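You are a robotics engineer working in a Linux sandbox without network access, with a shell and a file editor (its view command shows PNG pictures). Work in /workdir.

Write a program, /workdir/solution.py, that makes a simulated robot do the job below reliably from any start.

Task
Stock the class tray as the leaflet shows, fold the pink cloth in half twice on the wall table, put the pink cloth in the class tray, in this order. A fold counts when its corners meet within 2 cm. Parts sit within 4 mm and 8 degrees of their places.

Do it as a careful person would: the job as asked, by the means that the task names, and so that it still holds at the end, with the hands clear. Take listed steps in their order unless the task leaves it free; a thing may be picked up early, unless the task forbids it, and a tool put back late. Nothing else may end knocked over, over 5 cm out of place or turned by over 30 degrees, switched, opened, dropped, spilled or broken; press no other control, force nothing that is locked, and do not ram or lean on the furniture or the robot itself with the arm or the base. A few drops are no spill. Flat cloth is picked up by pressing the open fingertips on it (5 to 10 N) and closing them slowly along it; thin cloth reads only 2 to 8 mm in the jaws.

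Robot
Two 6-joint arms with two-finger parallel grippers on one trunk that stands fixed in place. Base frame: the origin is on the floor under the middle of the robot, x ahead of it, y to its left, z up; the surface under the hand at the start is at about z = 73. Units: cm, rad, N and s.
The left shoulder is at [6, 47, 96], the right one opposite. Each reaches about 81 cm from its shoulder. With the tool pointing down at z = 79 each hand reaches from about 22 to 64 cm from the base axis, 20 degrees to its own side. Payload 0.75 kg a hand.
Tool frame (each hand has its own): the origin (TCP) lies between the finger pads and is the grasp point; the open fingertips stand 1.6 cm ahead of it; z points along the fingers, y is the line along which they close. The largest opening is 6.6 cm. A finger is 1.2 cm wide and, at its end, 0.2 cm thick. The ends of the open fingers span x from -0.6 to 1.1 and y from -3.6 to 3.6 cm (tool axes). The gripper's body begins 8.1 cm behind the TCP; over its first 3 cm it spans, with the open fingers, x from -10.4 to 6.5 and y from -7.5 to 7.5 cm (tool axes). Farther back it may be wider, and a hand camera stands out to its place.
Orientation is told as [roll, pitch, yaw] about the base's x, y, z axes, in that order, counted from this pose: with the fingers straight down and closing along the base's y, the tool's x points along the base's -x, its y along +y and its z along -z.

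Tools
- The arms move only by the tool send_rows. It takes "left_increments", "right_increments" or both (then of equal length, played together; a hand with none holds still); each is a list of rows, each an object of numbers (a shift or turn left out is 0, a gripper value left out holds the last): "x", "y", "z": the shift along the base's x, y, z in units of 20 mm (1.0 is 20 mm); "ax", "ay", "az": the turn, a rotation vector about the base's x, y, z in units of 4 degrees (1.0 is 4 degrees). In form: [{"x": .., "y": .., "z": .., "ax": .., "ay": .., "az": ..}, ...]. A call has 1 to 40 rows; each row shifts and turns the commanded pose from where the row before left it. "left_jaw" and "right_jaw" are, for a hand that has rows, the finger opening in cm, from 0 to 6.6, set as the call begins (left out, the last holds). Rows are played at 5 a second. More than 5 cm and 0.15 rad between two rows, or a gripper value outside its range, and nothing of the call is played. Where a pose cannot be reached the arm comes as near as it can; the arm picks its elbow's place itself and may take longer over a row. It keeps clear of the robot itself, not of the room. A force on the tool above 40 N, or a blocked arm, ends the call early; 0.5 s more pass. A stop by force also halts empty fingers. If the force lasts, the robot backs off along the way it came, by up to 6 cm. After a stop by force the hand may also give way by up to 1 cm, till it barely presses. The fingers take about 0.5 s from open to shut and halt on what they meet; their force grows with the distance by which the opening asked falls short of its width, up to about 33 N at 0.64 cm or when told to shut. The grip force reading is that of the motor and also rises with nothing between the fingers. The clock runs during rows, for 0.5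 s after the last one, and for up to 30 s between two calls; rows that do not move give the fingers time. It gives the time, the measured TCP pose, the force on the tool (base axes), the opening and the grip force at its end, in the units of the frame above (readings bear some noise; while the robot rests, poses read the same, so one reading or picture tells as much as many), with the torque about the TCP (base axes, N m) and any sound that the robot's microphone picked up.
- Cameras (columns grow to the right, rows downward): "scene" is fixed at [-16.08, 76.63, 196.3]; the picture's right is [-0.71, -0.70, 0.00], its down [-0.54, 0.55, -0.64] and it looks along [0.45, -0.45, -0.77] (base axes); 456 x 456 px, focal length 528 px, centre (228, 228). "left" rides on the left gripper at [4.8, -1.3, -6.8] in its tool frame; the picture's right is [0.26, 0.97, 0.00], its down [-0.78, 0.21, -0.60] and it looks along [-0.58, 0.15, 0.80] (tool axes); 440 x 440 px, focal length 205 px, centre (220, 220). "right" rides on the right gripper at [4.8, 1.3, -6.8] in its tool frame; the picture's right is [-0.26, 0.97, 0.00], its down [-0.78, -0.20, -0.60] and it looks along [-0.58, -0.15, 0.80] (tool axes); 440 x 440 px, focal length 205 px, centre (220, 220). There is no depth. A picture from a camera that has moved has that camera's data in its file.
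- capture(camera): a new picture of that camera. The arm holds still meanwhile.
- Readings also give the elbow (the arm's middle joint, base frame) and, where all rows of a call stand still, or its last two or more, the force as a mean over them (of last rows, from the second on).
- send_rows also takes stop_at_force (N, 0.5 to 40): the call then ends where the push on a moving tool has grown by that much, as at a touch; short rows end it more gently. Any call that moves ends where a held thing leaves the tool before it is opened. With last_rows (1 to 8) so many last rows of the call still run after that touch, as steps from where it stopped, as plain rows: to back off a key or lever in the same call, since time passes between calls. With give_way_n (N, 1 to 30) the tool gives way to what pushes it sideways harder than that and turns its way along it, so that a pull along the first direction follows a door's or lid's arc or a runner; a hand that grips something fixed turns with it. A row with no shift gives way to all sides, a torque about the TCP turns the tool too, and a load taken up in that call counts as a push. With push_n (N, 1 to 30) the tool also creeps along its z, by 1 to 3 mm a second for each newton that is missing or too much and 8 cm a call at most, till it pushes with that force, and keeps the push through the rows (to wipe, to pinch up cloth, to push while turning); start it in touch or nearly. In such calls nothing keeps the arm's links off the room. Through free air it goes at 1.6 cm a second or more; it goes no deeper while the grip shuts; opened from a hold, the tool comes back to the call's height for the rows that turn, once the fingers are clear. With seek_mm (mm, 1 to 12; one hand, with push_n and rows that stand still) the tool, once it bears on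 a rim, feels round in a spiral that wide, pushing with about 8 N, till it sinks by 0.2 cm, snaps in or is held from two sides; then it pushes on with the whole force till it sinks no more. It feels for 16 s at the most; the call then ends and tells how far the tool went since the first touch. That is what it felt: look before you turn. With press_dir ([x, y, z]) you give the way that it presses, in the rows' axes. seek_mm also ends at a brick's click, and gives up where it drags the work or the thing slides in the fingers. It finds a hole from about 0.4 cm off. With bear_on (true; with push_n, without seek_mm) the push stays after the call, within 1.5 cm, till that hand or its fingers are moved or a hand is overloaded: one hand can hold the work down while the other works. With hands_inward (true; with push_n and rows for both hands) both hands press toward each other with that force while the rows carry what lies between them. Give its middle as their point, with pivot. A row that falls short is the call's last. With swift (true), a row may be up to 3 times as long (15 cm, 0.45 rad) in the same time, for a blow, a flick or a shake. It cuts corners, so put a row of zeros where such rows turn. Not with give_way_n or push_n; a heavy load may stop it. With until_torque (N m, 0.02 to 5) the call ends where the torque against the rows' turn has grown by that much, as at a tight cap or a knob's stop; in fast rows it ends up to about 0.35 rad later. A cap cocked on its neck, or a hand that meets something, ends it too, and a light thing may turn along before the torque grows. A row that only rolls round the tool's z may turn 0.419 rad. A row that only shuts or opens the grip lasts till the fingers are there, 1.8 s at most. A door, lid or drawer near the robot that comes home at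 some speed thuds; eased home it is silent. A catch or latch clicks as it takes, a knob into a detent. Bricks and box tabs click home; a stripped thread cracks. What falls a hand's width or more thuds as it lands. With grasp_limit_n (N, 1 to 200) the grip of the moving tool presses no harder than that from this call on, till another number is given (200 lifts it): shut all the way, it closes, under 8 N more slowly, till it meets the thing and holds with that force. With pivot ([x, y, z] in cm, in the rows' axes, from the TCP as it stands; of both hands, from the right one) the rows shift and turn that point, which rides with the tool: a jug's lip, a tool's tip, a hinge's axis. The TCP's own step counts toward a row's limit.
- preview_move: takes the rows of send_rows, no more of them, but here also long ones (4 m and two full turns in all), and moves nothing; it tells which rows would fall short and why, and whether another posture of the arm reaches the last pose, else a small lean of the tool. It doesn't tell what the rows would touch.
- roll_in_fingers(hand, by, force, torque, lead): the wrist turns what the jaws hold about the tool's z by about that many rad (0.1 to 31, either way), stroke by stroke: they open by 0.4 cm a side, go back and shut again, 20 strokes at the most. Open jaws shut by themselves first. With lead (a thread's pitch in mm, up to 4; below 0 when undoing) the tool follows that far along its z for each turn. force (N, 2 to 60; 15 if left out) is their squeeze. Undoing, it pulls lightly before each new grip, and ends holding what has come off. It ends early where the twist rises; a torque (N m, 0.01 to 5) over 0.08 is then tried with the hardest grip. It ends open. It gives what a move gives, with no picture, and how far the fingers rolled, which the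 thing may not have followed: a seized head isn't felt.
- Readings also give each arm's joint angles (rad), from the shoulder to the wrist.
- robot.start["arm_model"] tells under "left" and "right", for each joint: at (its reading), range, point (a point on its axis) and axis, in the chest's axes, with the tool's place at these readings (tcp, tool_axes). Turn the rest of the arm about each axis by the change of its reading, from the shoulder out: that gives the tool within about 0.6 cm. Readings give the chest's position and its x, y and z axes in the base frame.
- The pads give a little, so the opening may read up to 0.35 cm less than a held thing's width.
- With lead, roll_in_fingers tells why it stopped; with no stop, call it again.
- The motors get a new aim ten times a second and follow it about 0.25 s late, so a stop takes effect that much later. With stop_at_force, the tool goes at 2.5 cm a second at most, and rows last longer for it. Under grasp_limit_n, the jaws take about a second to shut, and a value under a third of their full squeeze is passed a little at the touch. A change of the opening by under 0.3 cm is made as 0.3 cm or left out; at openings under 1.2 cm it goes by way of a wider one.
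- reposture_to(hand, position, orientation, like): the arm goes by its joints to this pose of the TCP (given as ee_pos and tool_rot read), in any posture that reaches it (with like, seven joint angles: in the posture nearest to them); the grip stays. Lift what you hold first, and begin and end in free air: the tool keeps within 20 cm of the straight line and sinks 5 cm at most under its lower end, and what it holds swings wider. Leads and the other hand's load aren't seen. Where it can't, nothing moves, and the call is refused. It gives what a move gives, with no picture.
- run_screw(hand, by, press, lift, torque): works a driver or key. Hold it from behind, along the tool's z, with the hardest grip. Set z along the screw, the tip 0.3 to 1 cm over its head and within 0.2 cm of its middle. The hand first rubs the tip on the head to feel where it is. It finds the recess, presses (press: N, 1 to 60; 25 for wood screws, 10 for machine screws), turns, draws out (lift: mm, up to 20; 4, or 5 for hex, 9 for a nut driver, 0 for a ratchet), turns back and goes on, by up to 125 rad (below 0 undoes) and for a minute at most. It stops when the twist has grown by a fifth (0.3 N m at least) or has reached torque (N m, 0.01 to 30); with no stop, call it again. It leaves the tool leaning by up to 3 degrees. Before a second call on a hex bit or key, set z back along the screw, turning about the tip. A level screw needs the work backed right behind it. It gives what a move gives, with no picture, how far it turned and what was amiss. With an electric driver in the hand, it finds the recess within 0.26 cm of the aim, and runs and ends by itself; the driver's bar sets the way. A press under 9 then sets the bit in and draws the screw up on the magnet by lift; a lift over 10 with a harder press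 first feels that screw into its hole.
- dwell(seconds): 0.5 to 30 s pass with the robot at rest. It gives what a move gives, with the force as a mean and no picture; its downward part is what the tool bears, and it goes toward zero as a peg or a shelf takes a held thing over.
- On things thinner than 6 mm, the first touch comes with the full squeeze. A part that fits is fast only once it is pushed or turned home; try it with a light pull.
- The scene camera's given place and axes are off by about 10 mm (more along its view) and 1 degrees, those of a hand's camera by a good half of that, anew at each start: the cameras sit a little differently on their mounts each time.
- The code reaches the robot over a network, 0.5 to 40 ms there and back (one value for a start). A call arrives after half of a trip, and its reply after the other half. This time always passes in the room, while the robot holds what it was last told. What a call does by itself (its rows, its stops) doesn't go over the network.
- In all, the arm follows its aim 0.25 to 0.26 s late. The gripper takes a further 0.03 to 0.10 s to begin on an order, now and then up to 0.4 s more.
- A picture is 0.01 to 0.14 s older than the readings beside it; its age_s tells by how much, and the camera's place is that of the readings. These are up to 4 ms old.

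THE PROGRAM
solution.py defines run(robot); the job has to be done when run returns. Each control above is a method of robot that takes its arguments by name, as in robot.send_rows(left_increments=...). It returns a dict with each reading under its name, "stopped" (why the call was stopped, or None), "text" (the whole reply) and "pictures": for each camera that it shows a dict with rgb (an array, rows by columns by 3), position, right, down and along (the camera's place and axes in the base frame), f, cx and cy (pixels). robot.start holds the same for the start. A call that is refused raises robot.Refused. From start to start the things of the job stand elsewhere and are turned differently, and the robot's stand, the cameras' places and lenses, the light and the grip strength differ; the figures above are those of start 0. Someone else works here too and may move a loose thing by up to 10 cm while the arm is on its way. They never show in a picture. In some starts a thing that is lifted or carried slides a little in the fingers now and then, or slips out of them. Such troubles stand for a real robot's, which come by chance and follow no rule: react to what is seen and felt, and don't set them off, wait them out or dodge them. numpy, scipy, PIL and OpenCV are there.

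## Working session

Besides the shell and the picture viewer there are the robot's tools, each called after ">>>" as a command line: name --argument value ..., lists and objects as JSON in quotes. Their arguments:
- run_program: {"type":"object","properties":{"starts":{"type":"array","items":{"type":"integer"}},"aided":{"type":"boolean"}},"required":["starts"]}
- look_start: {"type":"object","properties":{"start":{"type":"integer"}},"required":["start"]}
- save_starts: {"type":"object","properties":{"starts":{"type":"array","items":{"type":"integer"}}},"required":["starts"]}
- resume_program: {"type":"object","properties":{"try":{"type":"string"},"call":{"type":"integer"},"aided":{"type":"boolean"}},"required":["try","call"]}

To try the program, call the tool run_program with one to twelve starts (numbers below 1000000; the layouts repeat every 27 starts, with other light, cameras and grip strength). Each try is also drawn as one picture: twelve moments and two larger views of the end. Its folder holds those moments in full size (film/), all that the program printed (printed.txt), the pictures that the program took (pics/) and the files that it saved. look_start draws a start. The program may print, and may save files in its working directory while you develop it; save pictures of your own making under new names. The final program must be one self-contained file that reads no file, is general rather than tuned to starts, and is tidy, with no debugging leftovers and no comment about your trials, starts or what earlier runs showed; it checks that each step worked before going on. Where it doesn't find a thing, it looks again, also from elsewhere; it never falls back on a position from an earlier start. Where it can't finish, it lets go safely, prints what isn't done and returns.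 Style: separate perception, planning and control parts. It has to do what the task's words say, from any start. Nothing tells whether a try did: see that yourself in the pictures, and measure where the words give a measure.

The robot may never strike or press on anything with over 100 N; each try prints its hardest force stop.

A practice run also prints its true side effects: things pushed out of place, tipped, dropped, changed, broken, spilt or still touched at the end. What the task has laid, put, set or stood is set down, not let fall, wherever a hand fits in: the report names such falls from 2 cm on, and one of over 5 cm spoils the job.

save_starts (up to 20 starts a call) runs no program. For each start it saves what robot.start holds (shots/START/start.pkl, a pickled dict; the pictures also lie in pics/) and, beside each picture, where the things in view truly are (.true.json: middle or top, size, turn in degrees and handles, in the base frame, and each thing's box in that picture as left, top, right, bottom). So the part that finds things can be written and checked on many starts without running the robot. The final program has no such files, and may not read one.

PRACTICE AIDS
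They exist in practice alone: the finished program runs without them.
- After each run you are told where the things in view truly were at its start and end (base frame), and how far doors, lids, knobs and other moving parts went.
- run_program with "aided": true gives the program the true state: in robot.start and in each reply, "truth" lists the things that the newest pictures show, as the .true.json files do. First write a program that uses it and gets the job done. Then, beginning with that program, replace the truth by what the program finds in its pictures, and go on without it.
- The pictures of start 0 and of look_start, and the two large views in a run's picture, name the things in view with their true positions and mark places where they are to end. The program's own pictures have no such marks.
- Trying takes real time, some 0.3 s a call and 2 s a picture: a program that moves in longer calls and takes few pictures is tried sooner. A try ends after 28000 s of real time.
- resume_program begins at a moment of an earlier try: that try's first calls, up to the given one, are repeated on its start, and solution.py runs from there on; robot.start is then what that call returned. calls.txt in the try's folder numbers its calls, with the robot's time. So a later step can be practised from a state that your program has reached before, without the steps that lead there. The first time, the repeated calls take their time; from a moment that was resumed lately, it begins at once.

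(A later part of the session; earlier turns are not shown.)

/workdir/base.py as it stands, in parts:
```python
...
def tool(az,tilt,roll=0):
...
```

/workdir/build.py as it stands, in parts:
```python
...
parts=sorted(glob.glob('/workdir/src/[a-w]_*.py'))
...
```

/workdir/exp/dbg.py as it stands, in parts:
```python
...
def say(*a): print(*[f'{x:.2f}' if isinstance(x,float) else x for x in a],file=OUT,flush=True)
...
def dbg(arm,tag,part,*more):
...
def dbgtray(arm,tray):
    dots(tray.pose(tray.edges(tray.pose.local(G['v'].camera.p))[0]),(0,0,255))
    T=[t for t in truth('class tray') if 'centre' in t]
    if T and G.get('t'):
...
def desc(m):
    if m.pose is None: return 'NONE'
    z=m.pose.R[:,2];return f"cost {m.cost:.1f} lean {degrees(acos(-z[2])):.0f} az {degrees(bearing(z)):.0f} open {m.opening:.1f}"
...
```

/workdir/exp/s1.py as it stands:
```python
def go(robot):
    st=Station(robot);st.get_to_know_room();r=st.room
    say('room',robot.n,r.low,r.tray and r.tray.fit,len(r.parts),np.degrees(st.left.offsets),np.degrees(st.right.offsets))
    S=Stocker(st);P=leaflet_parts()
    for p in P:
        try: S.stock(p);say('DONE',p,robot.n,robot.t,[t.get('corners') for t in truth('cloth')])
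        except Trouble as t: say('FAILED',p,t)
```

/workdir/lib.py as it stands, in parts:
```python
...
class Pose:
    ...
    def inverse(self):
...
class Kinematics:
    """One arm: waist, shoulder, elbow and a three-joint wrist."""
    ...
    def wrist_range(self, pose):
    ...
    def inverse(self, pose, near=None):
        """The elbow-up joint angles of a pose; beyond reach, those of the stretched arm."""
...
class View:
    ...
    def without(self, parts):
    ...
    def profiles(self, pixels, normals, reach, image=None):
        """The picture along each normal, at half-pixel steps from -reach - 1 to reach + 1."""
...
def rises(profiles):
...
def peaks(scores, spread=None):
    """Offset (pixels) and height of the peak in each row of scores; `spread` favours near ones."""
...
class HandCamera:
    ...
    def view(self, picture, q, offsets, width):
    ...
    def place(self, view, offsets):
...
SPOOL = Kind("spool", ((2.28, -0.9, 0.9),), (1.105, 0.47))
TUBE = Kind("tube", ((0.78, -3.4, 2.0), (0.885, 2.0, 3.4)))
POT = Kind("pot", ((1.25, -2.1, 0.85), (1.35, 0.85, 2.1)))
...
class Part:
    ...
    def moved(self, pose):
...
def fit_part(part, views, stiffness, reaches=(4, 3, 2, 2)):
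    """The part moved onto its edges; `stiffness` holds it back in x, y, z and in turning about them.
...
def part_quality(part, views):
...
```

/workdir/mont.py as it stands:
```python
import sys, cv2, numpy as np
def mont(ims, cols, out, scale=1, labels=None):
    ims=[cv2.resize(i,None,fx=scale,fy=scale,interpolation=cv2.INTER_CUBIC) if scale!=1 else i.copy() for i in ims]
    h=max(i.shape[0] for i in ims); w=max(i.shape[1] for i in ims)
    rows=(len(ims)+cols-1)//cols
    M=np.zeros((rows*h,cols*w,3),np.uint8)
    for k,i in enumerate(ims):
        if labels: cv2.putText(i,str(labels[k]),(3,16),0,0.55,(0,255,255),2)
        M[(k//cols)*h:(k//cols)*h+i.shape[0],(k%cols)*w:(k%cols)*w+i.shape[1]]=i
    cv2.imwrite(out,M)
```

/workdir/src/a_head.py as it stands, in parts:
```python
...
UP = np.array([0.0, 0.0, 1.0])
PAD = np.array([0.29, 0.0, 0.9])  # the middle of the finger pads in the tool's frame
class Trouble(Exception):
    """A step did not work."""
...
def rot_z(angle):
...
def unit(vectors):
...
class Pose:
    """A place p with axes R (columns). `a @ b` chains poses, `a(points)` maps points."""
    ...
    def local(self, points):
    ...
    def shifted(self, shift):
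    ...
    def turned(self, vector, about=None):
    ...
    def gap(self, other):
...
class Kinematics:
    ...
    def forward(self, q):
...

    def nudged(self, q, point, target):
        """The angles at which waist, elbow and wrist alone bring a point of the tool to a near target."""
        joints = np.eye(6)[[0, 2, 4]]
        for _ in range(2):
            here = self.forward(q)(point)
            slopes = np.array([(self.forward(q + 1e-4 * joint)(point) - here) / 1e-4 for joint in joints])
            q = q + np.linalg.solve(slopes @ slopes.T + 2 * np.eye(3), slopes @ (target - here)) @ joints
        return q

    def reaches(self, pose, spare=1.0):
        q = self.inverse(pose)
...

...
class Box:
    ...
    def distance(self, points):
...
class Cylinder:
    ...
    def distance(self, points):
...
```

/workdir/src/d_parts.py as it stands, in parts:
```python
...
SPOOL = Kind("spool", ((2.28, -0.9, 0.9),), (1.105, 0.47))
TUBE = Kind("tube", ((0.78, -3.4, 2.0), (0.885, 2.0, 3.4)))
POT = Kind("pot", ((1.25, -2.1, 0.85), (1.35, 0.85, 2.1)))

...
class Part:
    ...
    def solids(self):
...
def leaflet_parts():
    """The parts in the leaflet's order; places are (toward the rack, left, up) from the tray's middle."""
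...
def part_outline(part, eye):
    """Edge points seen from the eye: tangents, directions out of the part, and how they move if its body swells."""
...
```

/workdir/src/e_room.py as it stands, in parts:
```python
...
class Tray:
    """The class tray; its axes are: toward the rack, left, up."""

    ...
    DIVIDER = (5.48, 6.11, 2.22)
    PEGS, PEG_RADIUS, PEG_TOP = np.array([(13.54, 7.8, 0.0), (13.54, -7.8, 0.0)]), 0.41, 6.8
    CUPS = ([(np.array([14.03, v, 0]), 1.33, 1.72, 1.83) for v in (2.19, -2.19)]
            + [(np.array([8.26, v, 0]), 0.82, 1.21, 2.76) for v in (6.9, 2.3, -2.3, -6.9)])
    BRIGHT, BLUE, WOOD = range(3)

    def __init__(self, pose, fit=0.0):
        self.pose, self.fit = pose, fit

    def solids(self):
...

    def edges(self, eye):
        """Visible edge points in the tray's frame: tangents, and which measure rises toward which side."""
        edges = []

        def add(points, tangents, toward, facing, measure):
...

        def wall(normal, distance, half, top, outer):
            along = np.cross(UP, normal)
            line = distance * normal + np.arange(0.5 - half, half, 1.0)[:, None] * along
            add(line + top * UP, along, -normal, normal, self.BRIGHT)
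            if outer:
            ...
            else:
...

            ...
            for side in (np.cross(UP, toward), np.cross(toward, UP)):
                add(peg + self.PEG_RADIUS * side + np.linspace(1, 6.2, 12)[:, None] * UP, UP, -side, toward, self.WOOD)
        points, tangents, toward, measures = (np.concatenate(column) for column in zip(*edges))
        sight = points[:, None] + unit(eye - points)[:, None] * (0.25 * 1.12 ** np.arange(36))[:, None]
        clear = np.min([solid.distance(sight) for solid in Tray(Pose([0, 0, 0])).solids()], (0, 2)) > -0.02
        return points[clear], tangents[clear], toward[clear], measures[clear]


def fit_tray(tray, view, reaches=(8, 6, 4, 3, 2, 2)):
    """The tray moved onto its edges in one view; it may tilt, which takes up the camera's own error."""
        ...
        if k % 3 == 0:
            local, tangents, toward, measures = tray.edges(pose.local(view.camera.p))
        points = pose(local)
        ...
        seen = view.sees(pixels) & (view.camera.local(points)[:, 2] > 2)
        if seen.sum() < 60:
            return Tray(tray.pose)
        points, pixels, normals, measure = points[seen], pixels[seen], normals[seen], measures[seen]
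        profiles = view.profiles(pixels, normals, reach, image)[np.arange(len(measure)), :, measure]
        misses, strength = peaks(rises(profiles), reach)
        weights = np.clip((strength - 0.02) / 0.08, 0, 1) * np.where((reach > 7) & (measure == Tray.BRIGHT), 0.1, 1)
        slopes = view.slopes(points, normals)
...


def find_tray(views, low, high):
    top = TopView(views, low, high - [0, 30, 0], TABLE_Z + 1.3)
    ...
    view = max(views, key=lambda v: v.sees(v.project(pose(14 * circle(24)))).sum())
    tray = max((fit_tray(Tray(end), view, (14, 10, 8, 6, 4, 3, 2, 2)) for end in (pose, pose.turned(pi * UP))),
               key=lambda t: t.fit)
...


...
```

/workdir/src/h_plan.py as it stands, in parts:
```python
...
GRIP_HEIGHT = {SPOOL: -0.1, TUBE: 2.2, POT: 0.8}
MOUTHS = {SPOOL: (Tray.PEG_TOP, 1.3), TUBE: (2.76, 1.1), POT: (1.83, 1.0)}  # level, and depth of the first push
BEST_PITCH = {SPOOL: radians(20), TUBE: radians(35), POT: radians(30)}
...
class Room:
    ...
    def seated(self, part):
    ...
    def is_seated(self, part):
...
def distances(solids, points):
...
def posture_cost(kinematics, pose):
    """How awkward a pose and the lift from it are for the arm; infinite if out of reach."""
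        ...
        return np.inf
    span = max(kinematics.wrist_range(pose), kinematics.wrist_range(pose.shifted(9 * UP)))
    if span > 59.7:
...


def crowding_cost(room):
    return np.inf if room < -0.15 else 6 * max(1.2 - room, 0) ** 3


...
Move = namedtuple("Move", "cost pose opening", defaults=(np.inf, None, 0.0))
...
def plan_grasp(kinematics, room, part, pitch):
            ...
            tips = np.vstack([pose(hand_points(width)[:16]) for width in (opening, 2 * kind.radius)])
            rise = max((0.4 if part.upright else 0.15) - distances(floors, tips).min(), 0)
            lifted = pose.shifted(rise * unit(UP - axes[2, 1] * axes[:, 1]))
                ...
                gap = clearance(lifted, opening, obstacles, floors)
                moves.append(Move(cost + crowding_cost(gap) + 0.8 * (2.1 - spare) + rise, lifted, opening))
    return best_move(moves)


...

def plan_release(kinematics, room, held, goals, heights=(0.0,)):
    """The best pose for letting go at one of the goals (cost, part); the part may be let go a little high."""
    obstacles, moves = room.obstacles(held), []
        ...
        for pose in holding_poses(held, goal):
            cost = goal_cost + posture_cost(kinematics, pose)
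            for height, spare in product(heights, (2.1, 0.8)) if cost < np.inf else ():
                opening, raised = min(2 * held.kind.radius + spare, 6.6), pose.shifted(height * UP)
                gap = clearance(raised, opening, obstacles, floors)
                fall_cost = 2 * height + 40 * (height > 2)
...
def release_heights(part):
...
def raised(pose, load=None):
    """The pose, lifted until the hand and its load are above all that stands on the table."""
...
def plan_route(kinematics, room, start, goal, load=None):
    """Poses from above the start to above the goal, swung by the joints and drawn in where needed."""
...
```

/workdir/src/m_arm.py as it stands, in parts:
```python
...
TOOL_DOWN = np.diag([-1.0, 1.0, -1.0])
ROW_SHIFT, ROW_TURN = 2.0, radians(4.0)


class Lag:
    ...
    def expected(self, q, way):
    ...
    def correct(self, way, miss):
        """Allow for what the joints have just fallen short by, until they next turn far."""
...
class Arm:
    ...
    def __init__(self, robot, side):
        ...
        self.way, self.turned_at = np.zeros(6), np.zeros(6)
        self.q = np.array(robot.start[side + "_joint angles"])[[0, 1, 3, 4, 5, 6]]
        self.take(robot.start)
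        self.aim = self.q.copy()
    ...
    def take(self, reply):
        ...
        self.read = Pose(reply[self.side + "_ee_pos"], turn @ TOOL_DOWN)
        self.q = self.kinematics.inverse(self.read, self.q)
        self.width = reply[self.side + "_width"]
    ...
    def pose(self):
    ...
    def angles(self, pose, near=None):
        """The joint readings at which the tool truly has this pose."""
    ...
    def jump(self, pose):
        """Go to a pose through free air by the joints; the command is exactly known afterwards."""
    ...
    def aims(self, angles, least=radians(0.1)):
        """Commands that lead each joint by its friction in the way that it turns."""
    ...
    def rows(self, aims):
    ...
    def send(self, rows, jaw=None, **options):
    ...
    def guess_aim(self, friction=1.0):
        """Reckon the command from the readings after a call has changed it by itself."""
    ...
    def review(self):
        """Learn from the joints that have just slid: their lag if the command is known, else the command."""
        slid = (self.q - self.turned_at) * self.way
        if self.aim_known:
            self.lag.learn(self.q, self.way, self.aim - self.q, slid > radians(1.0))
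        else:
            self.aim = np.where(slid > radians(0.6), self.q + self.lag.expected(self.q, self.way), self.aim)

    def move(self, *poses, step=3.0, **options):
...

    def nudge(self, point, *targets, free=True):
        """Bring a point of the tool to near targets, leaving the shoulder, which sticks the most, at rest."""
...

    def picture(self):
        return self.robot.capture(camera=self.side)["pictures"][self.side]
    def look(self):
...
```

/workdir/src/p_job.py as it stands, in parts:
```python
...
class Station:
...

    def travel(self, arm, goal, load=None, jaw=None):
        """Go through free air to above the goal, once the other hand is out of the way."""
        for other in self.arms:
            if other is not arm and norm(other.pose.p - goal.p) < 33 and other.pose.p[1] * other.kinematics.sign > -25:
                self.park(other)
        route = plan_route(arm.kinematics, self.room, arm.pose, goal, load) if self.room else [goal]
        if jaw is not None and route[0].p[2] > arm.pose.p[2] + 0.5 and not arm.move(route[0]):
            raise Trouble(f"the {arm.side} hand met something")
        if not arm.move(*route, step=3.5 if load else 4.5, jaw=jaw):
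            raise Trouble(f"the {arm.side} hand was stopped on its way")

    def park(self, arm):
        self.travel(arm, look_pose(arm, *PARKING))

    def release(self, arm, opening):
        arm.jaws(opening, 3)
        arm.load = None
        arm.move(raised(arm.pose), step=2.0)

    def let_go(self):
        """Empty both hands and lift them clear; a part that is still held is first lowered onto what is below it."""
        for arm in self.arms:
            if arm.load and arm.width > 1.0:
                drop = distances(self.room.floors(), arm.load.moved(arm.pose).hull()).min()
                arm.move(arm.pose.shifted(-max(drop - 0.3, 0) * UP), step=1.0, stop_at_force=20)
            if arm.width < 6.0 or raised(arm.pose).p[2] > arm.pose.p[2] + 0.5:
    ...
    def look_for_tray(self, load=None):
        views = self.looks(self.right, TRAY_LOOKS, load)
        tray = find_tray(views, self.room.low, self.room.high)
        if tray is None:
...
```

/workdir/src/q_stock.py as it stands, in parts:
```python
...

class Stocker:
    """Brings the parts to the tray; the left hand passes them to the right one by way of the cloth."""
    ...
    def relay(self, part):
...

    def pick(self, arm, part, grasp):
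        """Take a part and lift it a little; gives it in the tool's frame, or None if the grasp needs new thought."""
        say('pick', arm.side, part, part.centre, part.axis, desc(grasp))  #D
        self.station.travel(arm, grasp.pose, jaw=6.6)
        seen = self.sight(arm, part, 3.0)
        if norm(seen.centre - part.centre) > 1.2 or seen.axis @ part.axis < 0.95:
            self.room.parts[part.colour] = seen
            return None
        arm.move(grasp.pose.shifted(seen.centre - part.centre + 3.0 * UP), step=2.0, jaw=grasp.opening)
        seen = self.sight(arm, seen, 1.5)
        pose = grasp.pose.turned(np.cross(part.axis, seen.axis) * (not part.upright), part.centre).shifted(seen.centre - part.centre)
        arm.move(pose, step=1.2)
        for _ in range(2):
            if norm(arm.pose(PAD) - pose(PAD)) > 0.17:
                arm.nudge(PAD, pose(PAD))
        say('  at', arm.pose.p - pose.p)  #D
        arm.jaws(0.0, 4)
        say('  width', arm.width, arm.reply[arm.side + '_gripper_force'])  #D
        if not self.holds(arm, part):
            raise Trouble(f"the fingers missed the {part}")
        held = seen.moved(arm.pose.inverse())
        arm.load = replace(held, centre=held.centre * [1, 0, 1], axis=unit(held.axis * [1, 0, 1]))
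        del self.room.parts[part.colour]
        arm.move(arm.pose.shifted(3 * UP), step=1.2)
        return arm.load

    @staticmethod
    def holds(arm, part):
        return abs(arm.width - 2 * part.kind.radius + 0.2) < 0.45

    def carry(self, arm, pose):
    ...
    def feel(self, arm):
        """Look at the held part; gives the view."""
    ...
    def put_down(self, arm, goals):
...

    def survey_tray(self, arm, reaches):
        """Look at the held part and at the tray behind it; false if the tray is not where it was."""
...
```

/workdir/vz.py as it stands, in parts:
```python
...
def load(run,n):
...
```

View /workdir/v/m.png

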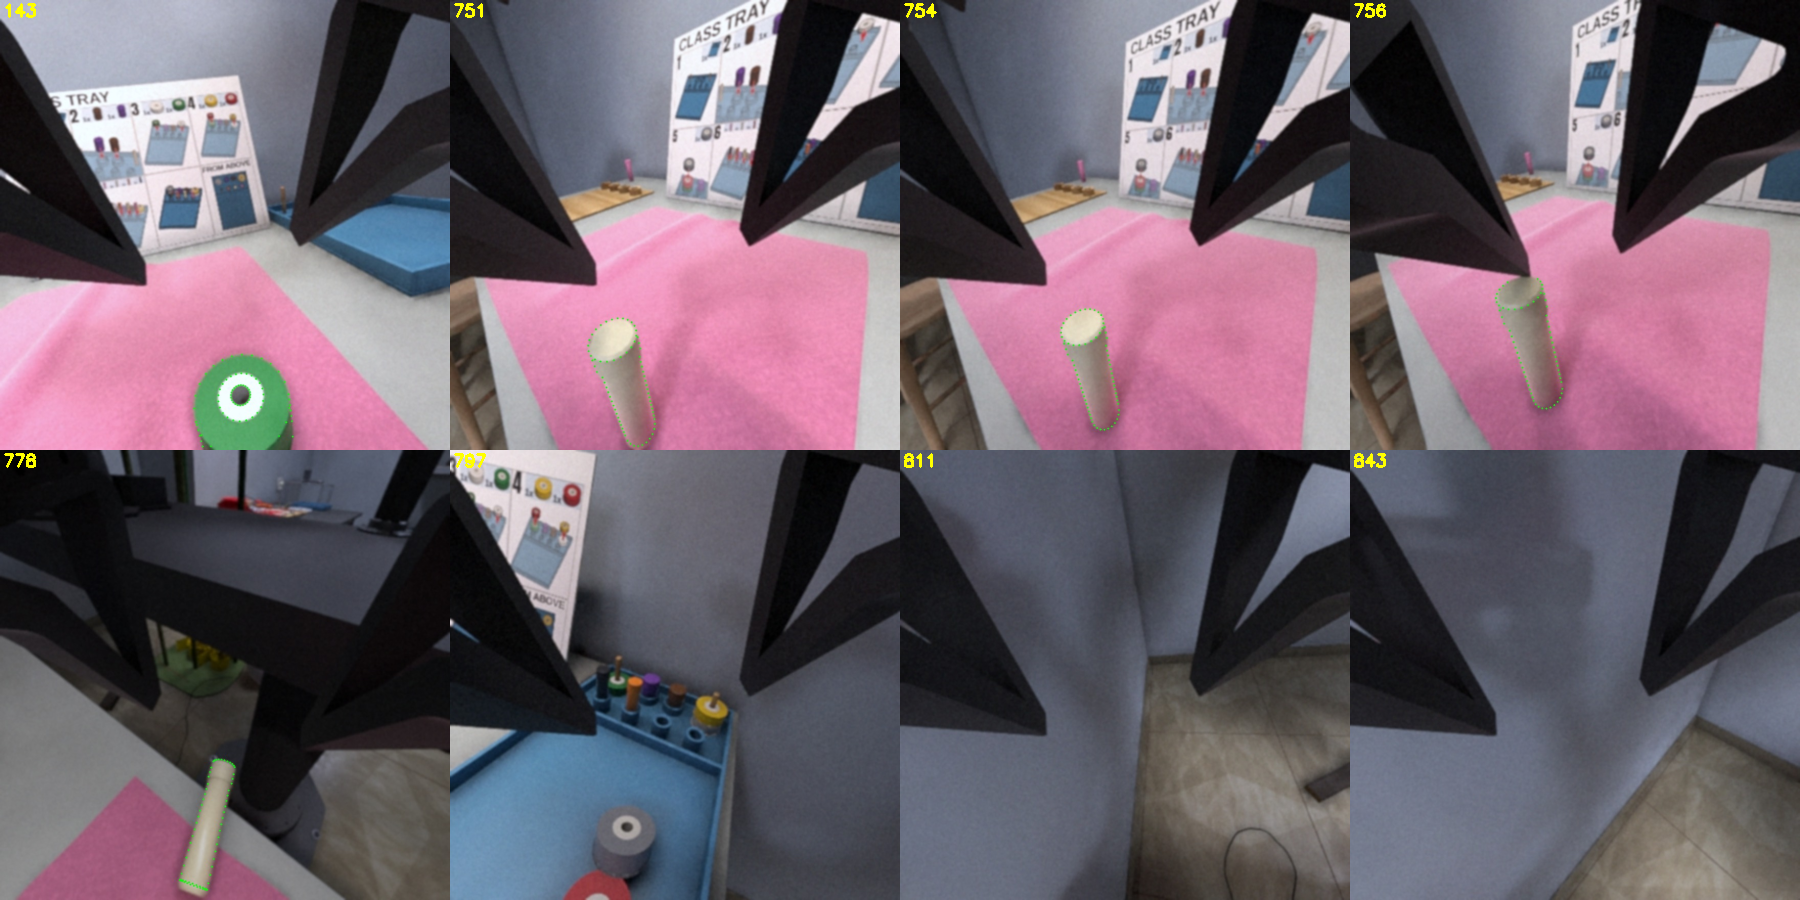

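```bash
cd /workdir && head -1 runs/052_start7/out.txt; cat > t18.py <<'E'
from vz import *
np.set_printoptions(precision=2,suppress=True,linewidth=170)
K=Kinematics('right')
for n in (111,113,143,145,157,159,686,688,695,733,751,754,756,797,811,843):
    try: v,p,t=load('052_start7',n)
    except Exception as e: continue
    print(n,t,v.tool.p,v.tool.R[:,2],K.inverse(v.tool),f'{K.wrist_range(v.tool):.1f}')
E
python t18.py; sed -n 744,760p runs/052_start7/calls.txt | tr '\n' ';'; tail -c 600 runs/052_start7/printed.txt
```

```text
room 60 [ 27.8 -40.4  73. ] 0.81 11 [ 1.3   0.16 -0.4  -1.79 -1.84 -2.37] [-2.1  -0.25  0.33  3.12  2.39  3.39]
113 sight [32.64  0.34 83.62] [ 0.21  0.37 -0.91] [ 1.06  0.56  1.6  -0.01  0.55  0.02] 46.2
143 sight [32.    1.67 83.36] [ 0.62  0.07 -0.78] [ 1.29  0.7   1.44 -0.84  0.9   1.77] 49.2
145 sight [32.32  2.43 83.61] [-0.23  0.65 -0.72] [ 0.87  0.68  1.52  1.01  0.79 -1.74] 47.8
157 sight [32.93 -0.22 83.52] [-0.32  0.54 -0.78] [ 0.82  0.7   1.44  0.82  0.97 -1.74] 49.2
159 sight [32.68  0.21 78.5 ] [-0.32  0.55 -0.77] [ 0.83  0.8   1.45  0.89  0.89 -1.84] 49.1
686 sight [32.44 -0.14 83.4 ] [ 0.2   0.34 -0.92] [ 1.06  0.56  1.6  -0.01  0.58  0.03] 46.2
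688 sight [32.08  0.11 82.11] [ 0.2   0.34 -0.92] [ 1.07  0.58  1.6  -0.02  0.55  0.03] 46.2
695 held [ 61.87 -25.3   88.32] [ 0.32  0.26 -0.91] [ 0.32  0.68  1.19  0.19  0.87 -0.48] 53.2
733 seated [ 60.81 -24.33  82.94] [ 0.7   0.26 -0.66] [ 0.4   0.63  1.69 -2.17  0.04  1.94] 44.4
751 sight [34.84 -1.25 82.75] [ 0.27  0.34 -0.9 ] [ 1.03  0.56  1.63 -0.11  0.51  0.14] 45.7
754 sight [33.92 -1.43 83.12] [ 0.26  0.35 -0.9 ] [ 1.04  0.54  1.66 -0.11  0.5   0.15] 45.1
756 sight [33.98 -1.46 81.19] [ 0.25  0.34 -0.9 ] [ 1.04  0.58  1.66 -0.1   0.47  0.14] 45.1
797 sight [ 46.89 -33.18  90.9 ] [ 0.38 -0.14 -0.91] [ 0.46  0.18  1.92 -0.42  0.79  0.14] 39.4
811 sight [ 55.73 -56.84  94.04] [ 0.11 -0.13 -0.99] [-0.15  0.47  1.32 -0.12  1.23  1.09] 51.3
843 sight [ 61.04 -70.03  94.95] [ 0.2  -0.13 -0.97] [-0.38  0.76  0.8  -0.05  1.35  0.15] 57.9
744 1020.4 s send_rows;745 1021.1 s send_rows;746 1022.4 s send_rows;747 1023.5 s send_rows;748 1027.9 s send_rows;749 1028.8 s send_rows;750 1031.8 s send_rows;751 1031.8 s capture;752 1033.3 s send_rows;753 1034.7 s send_rows;754 1034.7 s capture;755 1035.8 s send_rows;756 1035.8 s capture;757 1037.2 s send_rows;758 1038.0 s send_rows;759 1038.9 s send_rows;760 1040.4 s send_rows;
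```

```bash
cd /workdir && python - <<'E'
def sub(p,a,b,n=1):
    s=open(p).read();assert s.count(a)>=1,(p,a[:60]);open(p,'w').write(s.replace(a,b) if n==0 else s.replace(a,b,n))
# kinematics
sub('src/a_head.py','''    def nudged(self, q, point, target):
        """The angles at which waist, elbow and wrist alone bring a point of the tool to a near target."""
        joints = np.eye(6)[[0, 2, 4]]
        for _ in range(2):
            here = self.forward(q)(point)
            slopes = np.array([(self.forward(q + 1e-4 * joint)(point) - here) / 1e-4 for joint in joints])
            q = q + np.linalg.solve(slopes @ slopes.T + 2 * np.eye(3), slopes @ (target - here)) @ joints
        return q
''','''    def levers(self, q, point):
        """How a point of the tool moves with each joint."""
        here = self.forward(q)(point)
        return np.array([(self.forward(q + 1e-4 * joint)(point) - here) / 1e-4 for joint in np.eye(6)])

    def nudge(self, q, point, target):
        """Small turns of waist, shoulder and wrist (or elbow) that bring a point of the tool to a target."""
        levers = self.levers(q, point)
        joints = [0, 1, 4 if abs(unit(np.cross(levers[0], levers[1])) @ levers[4]) > 8 else 2]
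        turns = np.zeros(6)
        for _ in range(2):
            turns[joints] += np.linalg.solve(levers[joints].T, target - self.forward(q + turns)(point))
        return turns
''')
# arm
sub('src/m_arm.py','''        self.q = np.array(robot.start[side + "_joint angles"])[[0, 1, 3, 4, 5, 6]]
''','')
sub('src/m_arm.py','''self.q = self.kinematics.inverse(self.read, self.q)''','''self.q = self.kinematics.inverse(self.read, np.delete(reply[self.side + "_joint angles"], 2))''')
sub('src/m_arm.py','''        slid = (self.q - self.turned_at) * self.way
        if self.aim_known:
''','''        slid = (self.q - self.turned_at) * self.way
        if abs(self.aim - self.q - self.lag.expected(self.q, self.way)).max() > radians(3.0):
            say('  LOST AIM', self.side, np.degrees(self.aim - self.q), self.q)  #D
            self.guess_aim()
        elif self.aim_known:
''')
s=open('src/m_arm.py').read()
a=s.index('    def nudge(self');b=s.index('    def picture(self')
s=s[:a]+'''    def turns_to(self, point, target):
        return self.kinematics.nudge(self.q + self.offsets, point, target)

    def turn(self, *turns, free=True):
        """Turn some joints a little from where they are; the others rest in the middle of their friction."""
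        angles, self.way = [self.q + turn for turn in turns], np.zeros(6)
        if self.send(self.rows(self.aims(angles, radians(0.025)))) and free:
            self.lag.correct(self.way, angles[-1] - self.q)

    def nudge(self, point, target):
        """Correct the place of a point of the tool; the shoulder, which sticks the most, joins in only if it must."""
        turns = self.turns_to(point, target)
        self.turn(turns * (1 - SHOULDER * (abs(turns[1]) < radians(0.12))))

    def jaws(self, width, rows=2, **options):
        """Work the fingers while no joint leans on its friction, so that the hand keeps still."""
        self.way = np.zeros(6)
        self.send(self.rows([self.q + self.lag.expected(self.q, self.way)] * rows), width, **options)

'''+s[b:]
s=s.replace("ROW_SHIFT, ROW_TURN = 2.0, radians(4.0)\n","ROW_SHIFT, ROW_TURN = 2.0, radians(4.0)\nSHOULDER = np.eye(6)[1]\n")
open('src/m_arm.py','w').write(s)
# parts
sub('src/d_parts.py','((0.78, -3.4, 2.0), (0.885, 2.0, 3.4))','((0.77, -3.4, 2.0), (0.873, 2.0, 3.4))')
sub('src/d_parts.py','((1.25, -2.1, 0.85), (1.35, 0.85, 2.1))','((1.23, -2.1, 0.85), (1.33, 0.85, 2.1))')
# tray
sub('src/e_room.py','0.41, 6.8','0.41, 6.47')
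sub('src/e_room.py','''    BRIGHT, BLUE, WOOD = range(3)

    def __init__(self, pose, fit=0.0):
        self.pose, self.fit = pose, fit
''','''    BRIGHT, BLUE, WOOD, ANY = range(4)

    def __init__(self, pose, fit=0.0):
        self.pose, self.fit = pose, fit
''')
sub('src/e_room.py','''    def edges(self, eye):
        """Visible edge points in the tray's frame: tangents, and which measure rises toward which side."""''','''    def edges(self, eye, stock):
        """Visible edge points of tray and stock in the tray's frame: tangents, and which measure rises toward which side."""''')
sub('src/e_room.py','np.arange(0.5 - half, half, 1.0)','np.arange(0.4 - half, half, 0.8)')
sub('src/e_room.py','np.linspace(1, 6.2, 12)','np.linspace(1, 6.0, 16)')
sub('src/e_room.py','''        points, tangents, toward, measures = (np.concatenate(column) for column in zip(*edges))
        sight = points[:, None] + unit(eye - points)[:, None] * (0.25 * 1.12 ** np.arange(36))[:, None]
        clear = np.min([solid.distance(sight) for solid in Tray(Pose([0, 0, 0])).solids()], (0, 2)) > -0.02
''','''        solids = Tray(Pose([0, 0, 0])).solids()
        for part in stock:
            part = replace(part, centre=part.place + part.kind.half * UP, axis=UP)
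            points, tangents, outward, swelling = part_outline(part, eye)
            firm = ~swelling.any(1)
            add(points[firm], tangents[firm], outward[firm], unit(eye - points[firm]), self.ANY)
            solids += part.solids()
        points, tangents, toward, measures = (np.concatenate(column) for column in zip(*edges))
        sight = points[:, None] + unit(eye - points)[:, None] * (0.25 * 1.12 ** np.arange(36))[:, None]
        clear = np.min([solid.distance(sight) for solid in solids], (0, 2)) > -0.02
''')
sub('src/e_room.py','def fit_tray(tray, view, reaches=(8, 6, 4, 3, 2, 2)):','def fit_tray(tray, stock, view, reaches):')
sub('src/e_room.py','tray.edges(pose.local(view.camera.p))','tray.edges(pose.local(view.camera.p), stock)')
sub('src/e_room.py','if seen.sum() < 60:','if seen.sum() < 35:')
sub('src/e_room.py','''        profiles = view.profiles(pixels, normals, reach, image)[np.arange(len(measure)), :, measure]
        misses, strength = peaks(rises(profiles), reach)
''','''        colours = view.profiles(pixels, normals, reach)
        steepness = norm(rises(colours), axis=2) / (colours.mean((1, 2))[:, None] + 30)
        scores = np.dstack([rises(view.profiles(pixels, normals, reach, image)), steepness])
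        misses, strength = peaks(scores[np.arange(len(measure)), :, measure], reach)
''')
sub('src/e_room.py','(reach > 7) & (measure == Tray.BRIGHT)','(reach > 7) & (measure % 3 == 0)')
sub('src/e_room.py','def find_tray(views, low, high):','def find_tray(views, stock, low, high):')
sub('src/e_room.py','fit_tray(Tray(end), view, (14','fit_tray(Tray(end), stock, view, (14')
sub('src/p_job.py','find_tray(views, self.room.low','find_tray(views, self.room.stocked, self.room.low')
sub('exp/dbg.py',"tray.edges(tray.pose.local(G['v'].camera.p))[0]","tray.edges(tray.pose.local(G['v'].camera.p),G['room'].stocked)[0]")
sub('exp/s1.py',"r=st.room","G['room']=r=st.room")
E
cat > t19.py <<'E'
from vz import *
import glob,re,time
np.set_printoptions(precision=2,suppress=True,linewidth=170)
P=leaflet_parts();ims=[]
for run,ns in (('052_start3',(149,151,216,222,240,242)),('052_start0',range(225,239)),('052_start7',range(236,249)),('052_start7',range(460,474)),('052_start11',range(400,415))):
    for n in ns:
        try: v,p,t=load(run,n)
        except Exception: continue
        if t!='held': continue
        tr=pickle.load(open(f'runs/{run}/v{n:04d}.pkl','rb'))['truth'];T=[t for t in tr if t['name']=='class tray' and 'centre' in t]
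        if not T or p.centre[1]>-10: continue
        T=T[0];TP=Pose([*T['centre'][:2],73],rot_z(radians(T['yaw']+90)));tp=min([t for t in tr if 'spool' in t['name']],key=lambda t:norm(t['centre']-p.centre))
        stock=[q for q in P if any(norm(TP.local(t['centre'])-q.place-q.kind.half*UP)<.6 for t in tr if q.kind.name in t['name'])]
        out=[];t0=time.time()
        for d in ([0,0,0],[.5,.4,0],[-.5,.3,.3],[0,-.7,-.3]):
            f=fit_tray(Tray(TP.shifted(p.centre-tp['centre']+[0,0,.3]+d)),stock,v.without([p]),(20,14,10,8,6,4,3,2,2))
            out.append(f"{TP.local(tp['centre'])-f.pose.local(p.centre)} {f.fit:.2f}")
        print(run,n,p,len(stock),*out,f'{(time.time()-t0)/4:.2f}s')
E
python build.py; python t19.py
```

```text
UNDEFINED say in review
UNDEFINED dbg in look_for
UNDEFINED say in look_for
UNDEFINED say in stock
UNDEFINED G in stock
UNDEFINED dbg in sight
UNDEFINED say in pick
UNDEFINED desc in pick
UNDEFINED dbg in feel
UNDEFINED say in put_down
UNDEFINED dbgtray in survey_tray
UNDEFINED say in insert
UNDEFINED desc in insert
UNDEFINED dbg in insert
UNDEFINED dbgtray in insert
UNDEFINED say in enter
UNDEFINED say in lower
unused: ['Station', 'Stocker', 'angle_between', 'field', 'least_squares', 'linear_sum_assignment', 'map_coordinates', 'move_together']
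052_start3 149 green spool 2 [-0.01 -0.11  0.39] 0.91 [-0.01 -0.11  0.39] 0.90 [-0.01 -0.11  0.39] 0.90 [-0.01 -0.12  0.38] 0.91 0.10s
052_start3 151 green spool 2 [ 0.03 -0.11  0.37] 0.90 [ 0.04 -0.11  0.36] 0.91 [ 0.04 -0.11  0.37] 0.90 [ 0.03 -0.12  0.36] 0.90 0.10s
052_start3 216 red spool 4 [0.03 0.02 0.35] 0.74 [0.03 0.02 0.35] 0.75 [0.03 0.02 0.37] 0.73 [0.03 0.02 0.35] 0.76 0.13s
052_start3 222 red spool 4 [-0.08 -0.08  0.35] 0.74 [-0.07 -0.07  0.35] 0.75 [-0.07 -0.07  0.35] 0.75 [-0.07 -0.08  0.34] 0.74 0.13s
052_start3 240 red spool 4 [ 0.03 -0.01  0.18] 0.71 [ 0.03 -0.01  0.18] 0.71 [ 0.03 -0.01  0.18] 0.71 [ 0.03 -0.01  0.18] 0.71 0.11s
052_start3 242 red spool 4 [0.02 0.01 0.29] 0.69 [0.02 0.01 0.29] 0.68 [0.02 0.01 0.29] 0.69 [0.02 0.01 0.29] 0.68 0.12s
052_start0 235 red spool 4 [-0.19  0.04  0.33] 0.78 [-0.19  0.04  0.33] 0.79 [-0.18  0.05  0.34] 0.78 [-0.2   0.04  0.32] 0.81 0.13s
052_start7 245 red spool 4 [-0.1  -0.03  0.28] 0.69 [-0.1  -0.03  0.28] 0.70 [-0.1  -0.03  0.28] 0.69 [-0.11 -0.03  0.27] 0.68 0.12s
052_start7 470 grey spool 5 [0.05 0.05 0.29] 0.60 [0.05 0.05 0.29] 0.60 [0.06 0.06 0.29] 0.60 [0.05 0.04 0.28] 0.58 0.14s
052_start11 411 grey spool 6 [ 0.04 -0.05  0.33] 0.68 [ 0.04 -0.05  0.32] 0.66 [ 0.04 -0.05  0.33] 0.68 [ 0.04 -0.06  0.32] 0.68 0.15s
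```

```bash
cd /workdir && cat > sub.py <<'E'
def sub(p,a,b,n=1):
    s=open(p).read();assert s.count(a)>=1,(p,a[:60]);open(p,'w').write(s.replace(a,b) if n==0 else s.replace(a,b,n))
def cut(p,a,b,new):
    s=open(p).read();i=s.index(a);j=s.index(b,i+1) if b else len(s);open(p,'w').write(s[:i]+new+s[j:])
E
python - <<'E'
from sub import *
cut('src/a_head.py','    def levers(self','    def reaches(self','''    def nudge(self, q, point, target, joints):
        """Small turns of three joints that bring a point of the tool to a target; if these can't, the first three."""
        here, turns = self.forward(q)(point), np.zeros(6)
        levers = np.array([(self.forward(q + 1e-4 * joint)(point) - here) / 1e-4 for joint in np.eye(6)])
        if np.linalg.svd(levers[joints])[1][-1] < 6:
            joints = [0, 1, 2]
        for _ in range(2):
            turns[joints] += np.linalg.lstsq(levers[joints].T, target - self.forward(q + turns)(point), rcond=0.03)[0]
        return turns

''')
cut('src/m_arm.py','    def turns_to(self','    def jaws(self','''    def turns_to(self, point, target, joints):
        return self.kinematics.nudge(self.q + self.offsets, point, target, joints)

    def turn(self, *turns, free=True):
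        """Turn some joints a little from where they are; the others rest in the middle of their friction."""
        angles, self.way = [self.q + turn for turn in turns], np.zeros(6)
        if self.send(self.rows(self.aims(angles, radians(0.025)))) and free:
            self.lag.correct(self.way, angles[-1] - self.q)

    def nudge(self, point, target):
        """Correct the place of a point of the tool without the shoulder, which sticks the most."""
        self.turn(self.turns_to(point, target, [WAIST, ELBOW, WRIST]))

''')
sub('src/m_arm.py',"SHOULDER = np.eye(6)[1]\n","WAIST, SHOULDER, ELBOW, WRIST = 0, 1, 2, 4\n")
# planner
sub('src/h_plan.py',"MOUTHS = {SPOOL: (Tray.PEG_TOP, 1.3), TUBE: (2.76, 1.1), POT: (1.83, 1.0)}  # level, and depth of the first push","MOUTHS = {SPOOL: Tray.PEG_TOP, TUBE: 2.76, POT: 1.83}")
cut('src/h_plan.py','    span = max(kinematics.wrist_range(pose)','def crowding_cost','''    lifted = pose.shifted(9 * UP)
    span = max(kinematics.wrist_range(pose), kinematics.wrist_range(lifted))
    if span > 59.7:
        return np.inf
    q = kinematics.inverse(pose)
    spare, bend = np.minimum(q - kinematics.LOW, kinematics.HIGH - q), min(q[4], kinematics.inverse(lifted)[4])
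    if spare.min() < 0.04 or bend < 0.1:
        return np.inf
    return (0.1 * max(span - 54, 0) ** 2 + 8 * np.maximum(0.3 - spare, 0).max() + 6 * max(0.35 - bend, 0)
            + 0.5 * q[3] ** 2 + 0.1 * q[5] ** 2 + 8 * pose.R[2, 1] ** 2)


''')
sub('src/h_plan.py',"rise = max((0.4 if part.upright else 0.15) - distances(floors, tips).min(), 0)","rise = max((0.75 if part.upright else 0.2) - distances(floors, tips).min(), 0)")
sub('src/h_plan.py',"0.8 * (2.1 - spare) + rise, lifted","0.8 * (2.1 - spare) + 0.5 * rise, lifted")
# station
cut('src/p_job.py','    def travel(self','    def park(self','''    def travel(self, arm, goal, load=None, jaw=None):
        """Go through free air to above the goal, once the other hand is out of the way."""
        for other in self.arms:
            if other is not arm and norm(other.pose.p - goal.p) < 33 and other.pose.p[1] * other.kinematics.sign > -25:
                self.park(other)
        if jaw is not None and raised(arm.pose).p[2] > arm.pose.p[2] + 0.5:
            arm.move(raised(arm.pose))
        if arm.q[WRIST] < 0.08:
            self.unfold_wrist(arm)
        route = plan_route(arm.kinematics, self.room, arm.pose, goal, load) if self.room else [goal]
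        if not arm.move(*route, step=3.5 if load else 4.5, jaw=jaw):
            raise Trouble(f"the {arm.side} hand was stopped on its way")
        if norm(arm.pose.p - route[-1].p) > 2.0:
            say('  SHORT', arm.side, arm.pose.p - route[-1].p, arm.q)  #D
            arm.move(route[-1])

    @staticmethod
    def unfold_wrist(arm):
        """Bend the wrist back to its usual side, high above the table."""
        q = arm.kinematics.inverse(arm.pose.shifted(8 * UP))
        arm.move(arm.pose.shifted(8 * UP))
        say('  UNFOLD', arm.side, arm.q)  #D
        arm.jump(arm.kinematics.forward(np.r_[q[:3], 0.0, 0.6, 0.0]))

''')
cut('src/q_stock.py','    def pick(self','    @staticmethod','''    def pick(self, arm, part, grasp):
        """Take a part and lift it a little; gives it in the tool's frame, or None if the grasp needs new thought."""
        say('pick', arm.side, part, part.centre, part.axis, desc(grasp))  #D
        self.station.travel(arm, grasp.pose.shifted(-5 * grasp.pose.R[:, 2]), jaw=6.6)
        seen = self.sight(arm, part, 3.0)
        if norm(seen.centre - part.centre) > 1.2 or seen.axis @ part.axis < 0.95:
            self.room.parts[part.colour] = seen
            return None
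        pose = grasp.pose.shifted(seen.centre - part.centre)
        arm.move(raised(pose), pose.shifted(3.0 * UP), step=2.0, jaw=grasp.opening)
        seen = self.sight(arm, seen, 1.5)
        pose = grasp.pose.turned(np.cross(part.axis, seen.axis) * (not part.upright), part.centre).shifted(seen.centre - part.centre)
        arm.move(pose.shifted(0.15 * UP), step=1.2)
        for _ in range(2):
            if norm(arm.pose(PAD) - pose(PAD)) > 0.18:
                arm.nudge(PAD, pose(PAD))
        say('  at', arm.pose.p - pose.p)  #D
        arm.jaws(0.0, 6, grasp_limit_n=7)
        say('  width', arm.width, arm.reply[arm.side + '_gripper_force'], arm.pose.p - pose.p)  #D
        if not self.holds(arm, part):
            raise Trouble(f"the fingers missed the {part}")
        held = seen.moved(arm.pose.inverse())
        arm.load = replace(held, centre=held.centre * [1, 0, 1], axis=unit(held.axis * [1, 0, 1]))
        del self.room.parts[part.colour]
        arm.move(arm.pose.shifted(2 * UP), step=1.0)
        arm.jaws(0.0, grasp_limit_n=200)
        say('  squeezed', arm.width, arm.reply[arm.side + '_gripper_force'])  #D
        return arm.load

''')
cut('src/q_stock.py','    def survey_tray(self',None,'''    def refit_tray(self, view, stock, reaches):
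        """False if the tray is not where it was."""
        tray = fit_tray(self.room.tray, stock, view.without(self.room.parts.values()), reaches)
        if tray.fit > 0.4:
            self.room.tray = tray
        dbgtray(self.right, tray)  #D
        return tray.fit > 0.4

    def survey(self, reaches=(10, 6, 4, 3, 2, 2)):
        """Look at the part in the right hand and at the tray behind it."""
        view = self.feel(self.right)
        return self.refit_tray(view.without([self.right.load.moved(view.tool)]), self.room.stocked, reaches)

    def insert(self, part):
        """Bring the held part into its place; true if it is seen to sit there."""
        arm, room = self.right, self.room
        for aside in SEARCH_PATTERN:
            release = self.hover(part)
            if release.pose is None:
                break
            if self.line_up(aside) and self.dip():
                self.lower(part.place[2] + max((release.pose(arm.load.foot) - room.seated(part).foot)[2], 0.25))
                self.station.release(arm, release.opening)
                return self.check_seat(part)
        self.put_down(arm, self.relay(part))
        return False

    def hover(self, part):
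        """Hold the part upright just above its mouth, in a way that will let the fingers go; gives that release."""
        arm, room = self.right, self.room
        mouth = np.r_[part.place[:2], MOUTHS[part.kind]]
        for _ in range(8):
            tray, now = room.tray.pose, arm.load.moved(arm.pose)
            release = plan_release(arm.kinematics, room, arm.load, [(0, room.seated(part))], release_heights(part), arm.pose)
            miss, lean = tray.local(now.foot) - mouth, np.cross(now.axis, tray.R[:, 2])
            say('  hover', part, miss, 'lean', degrees(norm(lean)), desc(release))  #D
            if release.pose is None:
                break
            turn = arm.pose.gap(release.pose)[1]
            if norm(miss[:2]) < 0.8 and 0.3 < miss[2] < 1.6 and norm(lean) < 0.045 and turn < 0.2:
                return release
            if miss[2] < 0.4 and norm(miss[:2]) < 3:
                arm.move(arm.pose.shifted((1.2 - miss[2]) * UP), step=1.0)
            if norm(miss[:2]) > 3 or turn > 0.3:
                self.carry(arm, release.pose)
                if not self.survey((20, 14, 10, 8, 6, 4, 3, 2, 2)):
                    self.station.look_for_tray(arm.load)
            else:
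                pose = release.pose.shifted(tray(mouth + 0.9 * UP) - release.pose(arm.load.foot))
                arm.move(pose.shifted(0.8 * UP), pose, step=1.5)
                self.survey()
        return Move()

    def line_up(self, aside):
        """Shift the part until a turn of the shoulder alone would lead its foot into the mouth."""
        arm, part = self.right, self.right.load
        for _ in range(4):
            for attempt in range(4):
                turns = arm.turns_to(arm.load.foot, self.room.tray.pose(np.r_[part.place[:2] + aside, MOUTHS[part.kind]]), DIP_JOINTS)
                turns[SHOULDER] = 0.0
                off = norm(arm.kinematics.forward(arm.q + arm.offsets + turns)(arm.load.foot) - arm.pose(arm.load.foot))
                say('    off', off)  #D
                if off < (0.06 if attempt else 0.1):
                    break
                arm.turn(turns)
            if attempt == 0:
                break
            self.survey()
        return self.room.tray.pose.local(arm.pose(arm.load.foot))[2] > MOUTHS[part.kind] + 0.1

    def dip(self):
        """Lower the lined-up part; true if its foot is seen to have entered the mouth."""
        arm, part, tray = self.right, self.right.load, self.room.tray.pose
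        mouth = np.r_[part.place[:2], MOUTHS[part.kind]]
        slant = arm.turns_to(part.foot, tray(mouth - 0.4 * UP), DIP_JOINTS) * np.eye(6)[SHOULDER]
        onward = arm.turns_to(part.foot, arm.pose(part.foot) - 0.55 * UP, DIP_JOINTS)
        arm.turn(slant / 3, slant * 2 / 3, slant, slant, slant + onward, free=False)
        miss = tray.local(arm.pose(part.foot)) - mouth
        say('  dipped', miss, arm.force)  #D
        if miss[2] > 0.15:
            arm.turn(onward, 1.5 * onward, free=False)
        self.survey()
        miss = self.room.tray.pose.local(arm.pose(arm.load.foot)) - mouth
        say('  PECK', part.kind.name, miss, 'IN' if miss[2] < -0.35 and norm(miss[:2]) < 0.45 else 'blocked', arm.force)  #D
        return miss[2] < -0.35 and norm(miss[:2]) < 0.45

    def lower(self, level):
        """Slide the part down its hole or peg until its foot is at this level of the tray."""
        arm, tray = self.right, self.room.tray.pose
        now = arm.load.moved(arm.pose)
        start = arm.pose.turned(np.cross(now.axis, tray.R[:, 2]), now.foot).shifted(tray(np.r_[now.place[:2], level]) - now.foot)
        for _ in range(6):
            height = tray.local(arm.pose(arm.load.foot))[2]
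            if height < level + 0.25:
                return
            arm.move(start.shifted(max(height - 2.0 - level, 0) * tray.R[:, 2]), step=0.7)
            say('  lower', tray.local(arm.pose(arm.load.foot)) - [*arm.load.place[:2], level], arm.force)  #D
            if tray.local(arm.pose(arm.load.foot))[2] > height - 0.1:
                return

    def check_seat(self, part):
        room, view = self.room, self.right.look()
        G['part'] = room.seated(part); G['t'] = None  #D
        self.refit_tray(view.without([room.seated(part)]), room.stocked, (12, 8, 6, 4, 3, 2, 2))
        seen = fit_part(room.seated(part), [view], [8, 8, 8, 40, 40, 40], (4, 3, 2, 2))
        dbg(self.right, 'seated', seen, room.tray.pose.local(seen.foot) - part.place, part_quality(seen, [view]));dbgtray(self.right, room.tray)  #D
        if part_quality(seen, [view]) < 0.15 or not room.is_seated(seen):
            raise Trouble(f"the {part} did not go home")
        room.stocked.append(part)
        return True


''')
sub('src/q_stock.py','class Stocker:','''DIP_JOINTS = [WAIST, SHOULDER, WRIST]
SEARCH_PATTERN = [(0, 0), (0, 0), (-0.15, 0), (0.15, 0), (0, 0.15), (0, -0.15), (0, 0), (-0.25, 0), (0.25, 0)]


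class Stocker:''')
sub('src/h_plan.py','''def plan_release(kinematics, room, held, goals, heights=(0.0,)):
    """The best pose for letting go at one of the goals (cost, part); the part may be let go a little high."""''','''def plan_release(kinematics, room, held, goals, heights=(0.0,), present=None):
    """The best pose for letting go at one of the goals (cost, part); the part may be let go a little high."""''')
sub('src/h_plan.py','''            cost = goal_cost + posture_cost(kinematics, pose)
''','''            cost = goal_cost + posture_cost(kinematics, pose)
            if present and norm(present.p - pose.p) < 12:
                cost += min(10 * present.gap(pose)[1], 2.0)
''')
sub('exp/dbg.py',"    if m.pose is None: return 'NONE'","    if m.pose is None: return 'NONE'")
E
python build.py exp/dbg.py exp/s1.py; grep -n "jaws(" src/*.py
```

```text
src/m_arm.py:171:    def jaws(self, width, rows=2, **options):
src/p_job.py:59:        arm.jaws(opening, 3)
src/q_stock.py:83:        arm.jaws(0.0, 6, grasp_limit_n=7)
src/q_stock.py:91:        arm.jaws(0.0, grasp_limit_n=200)
```

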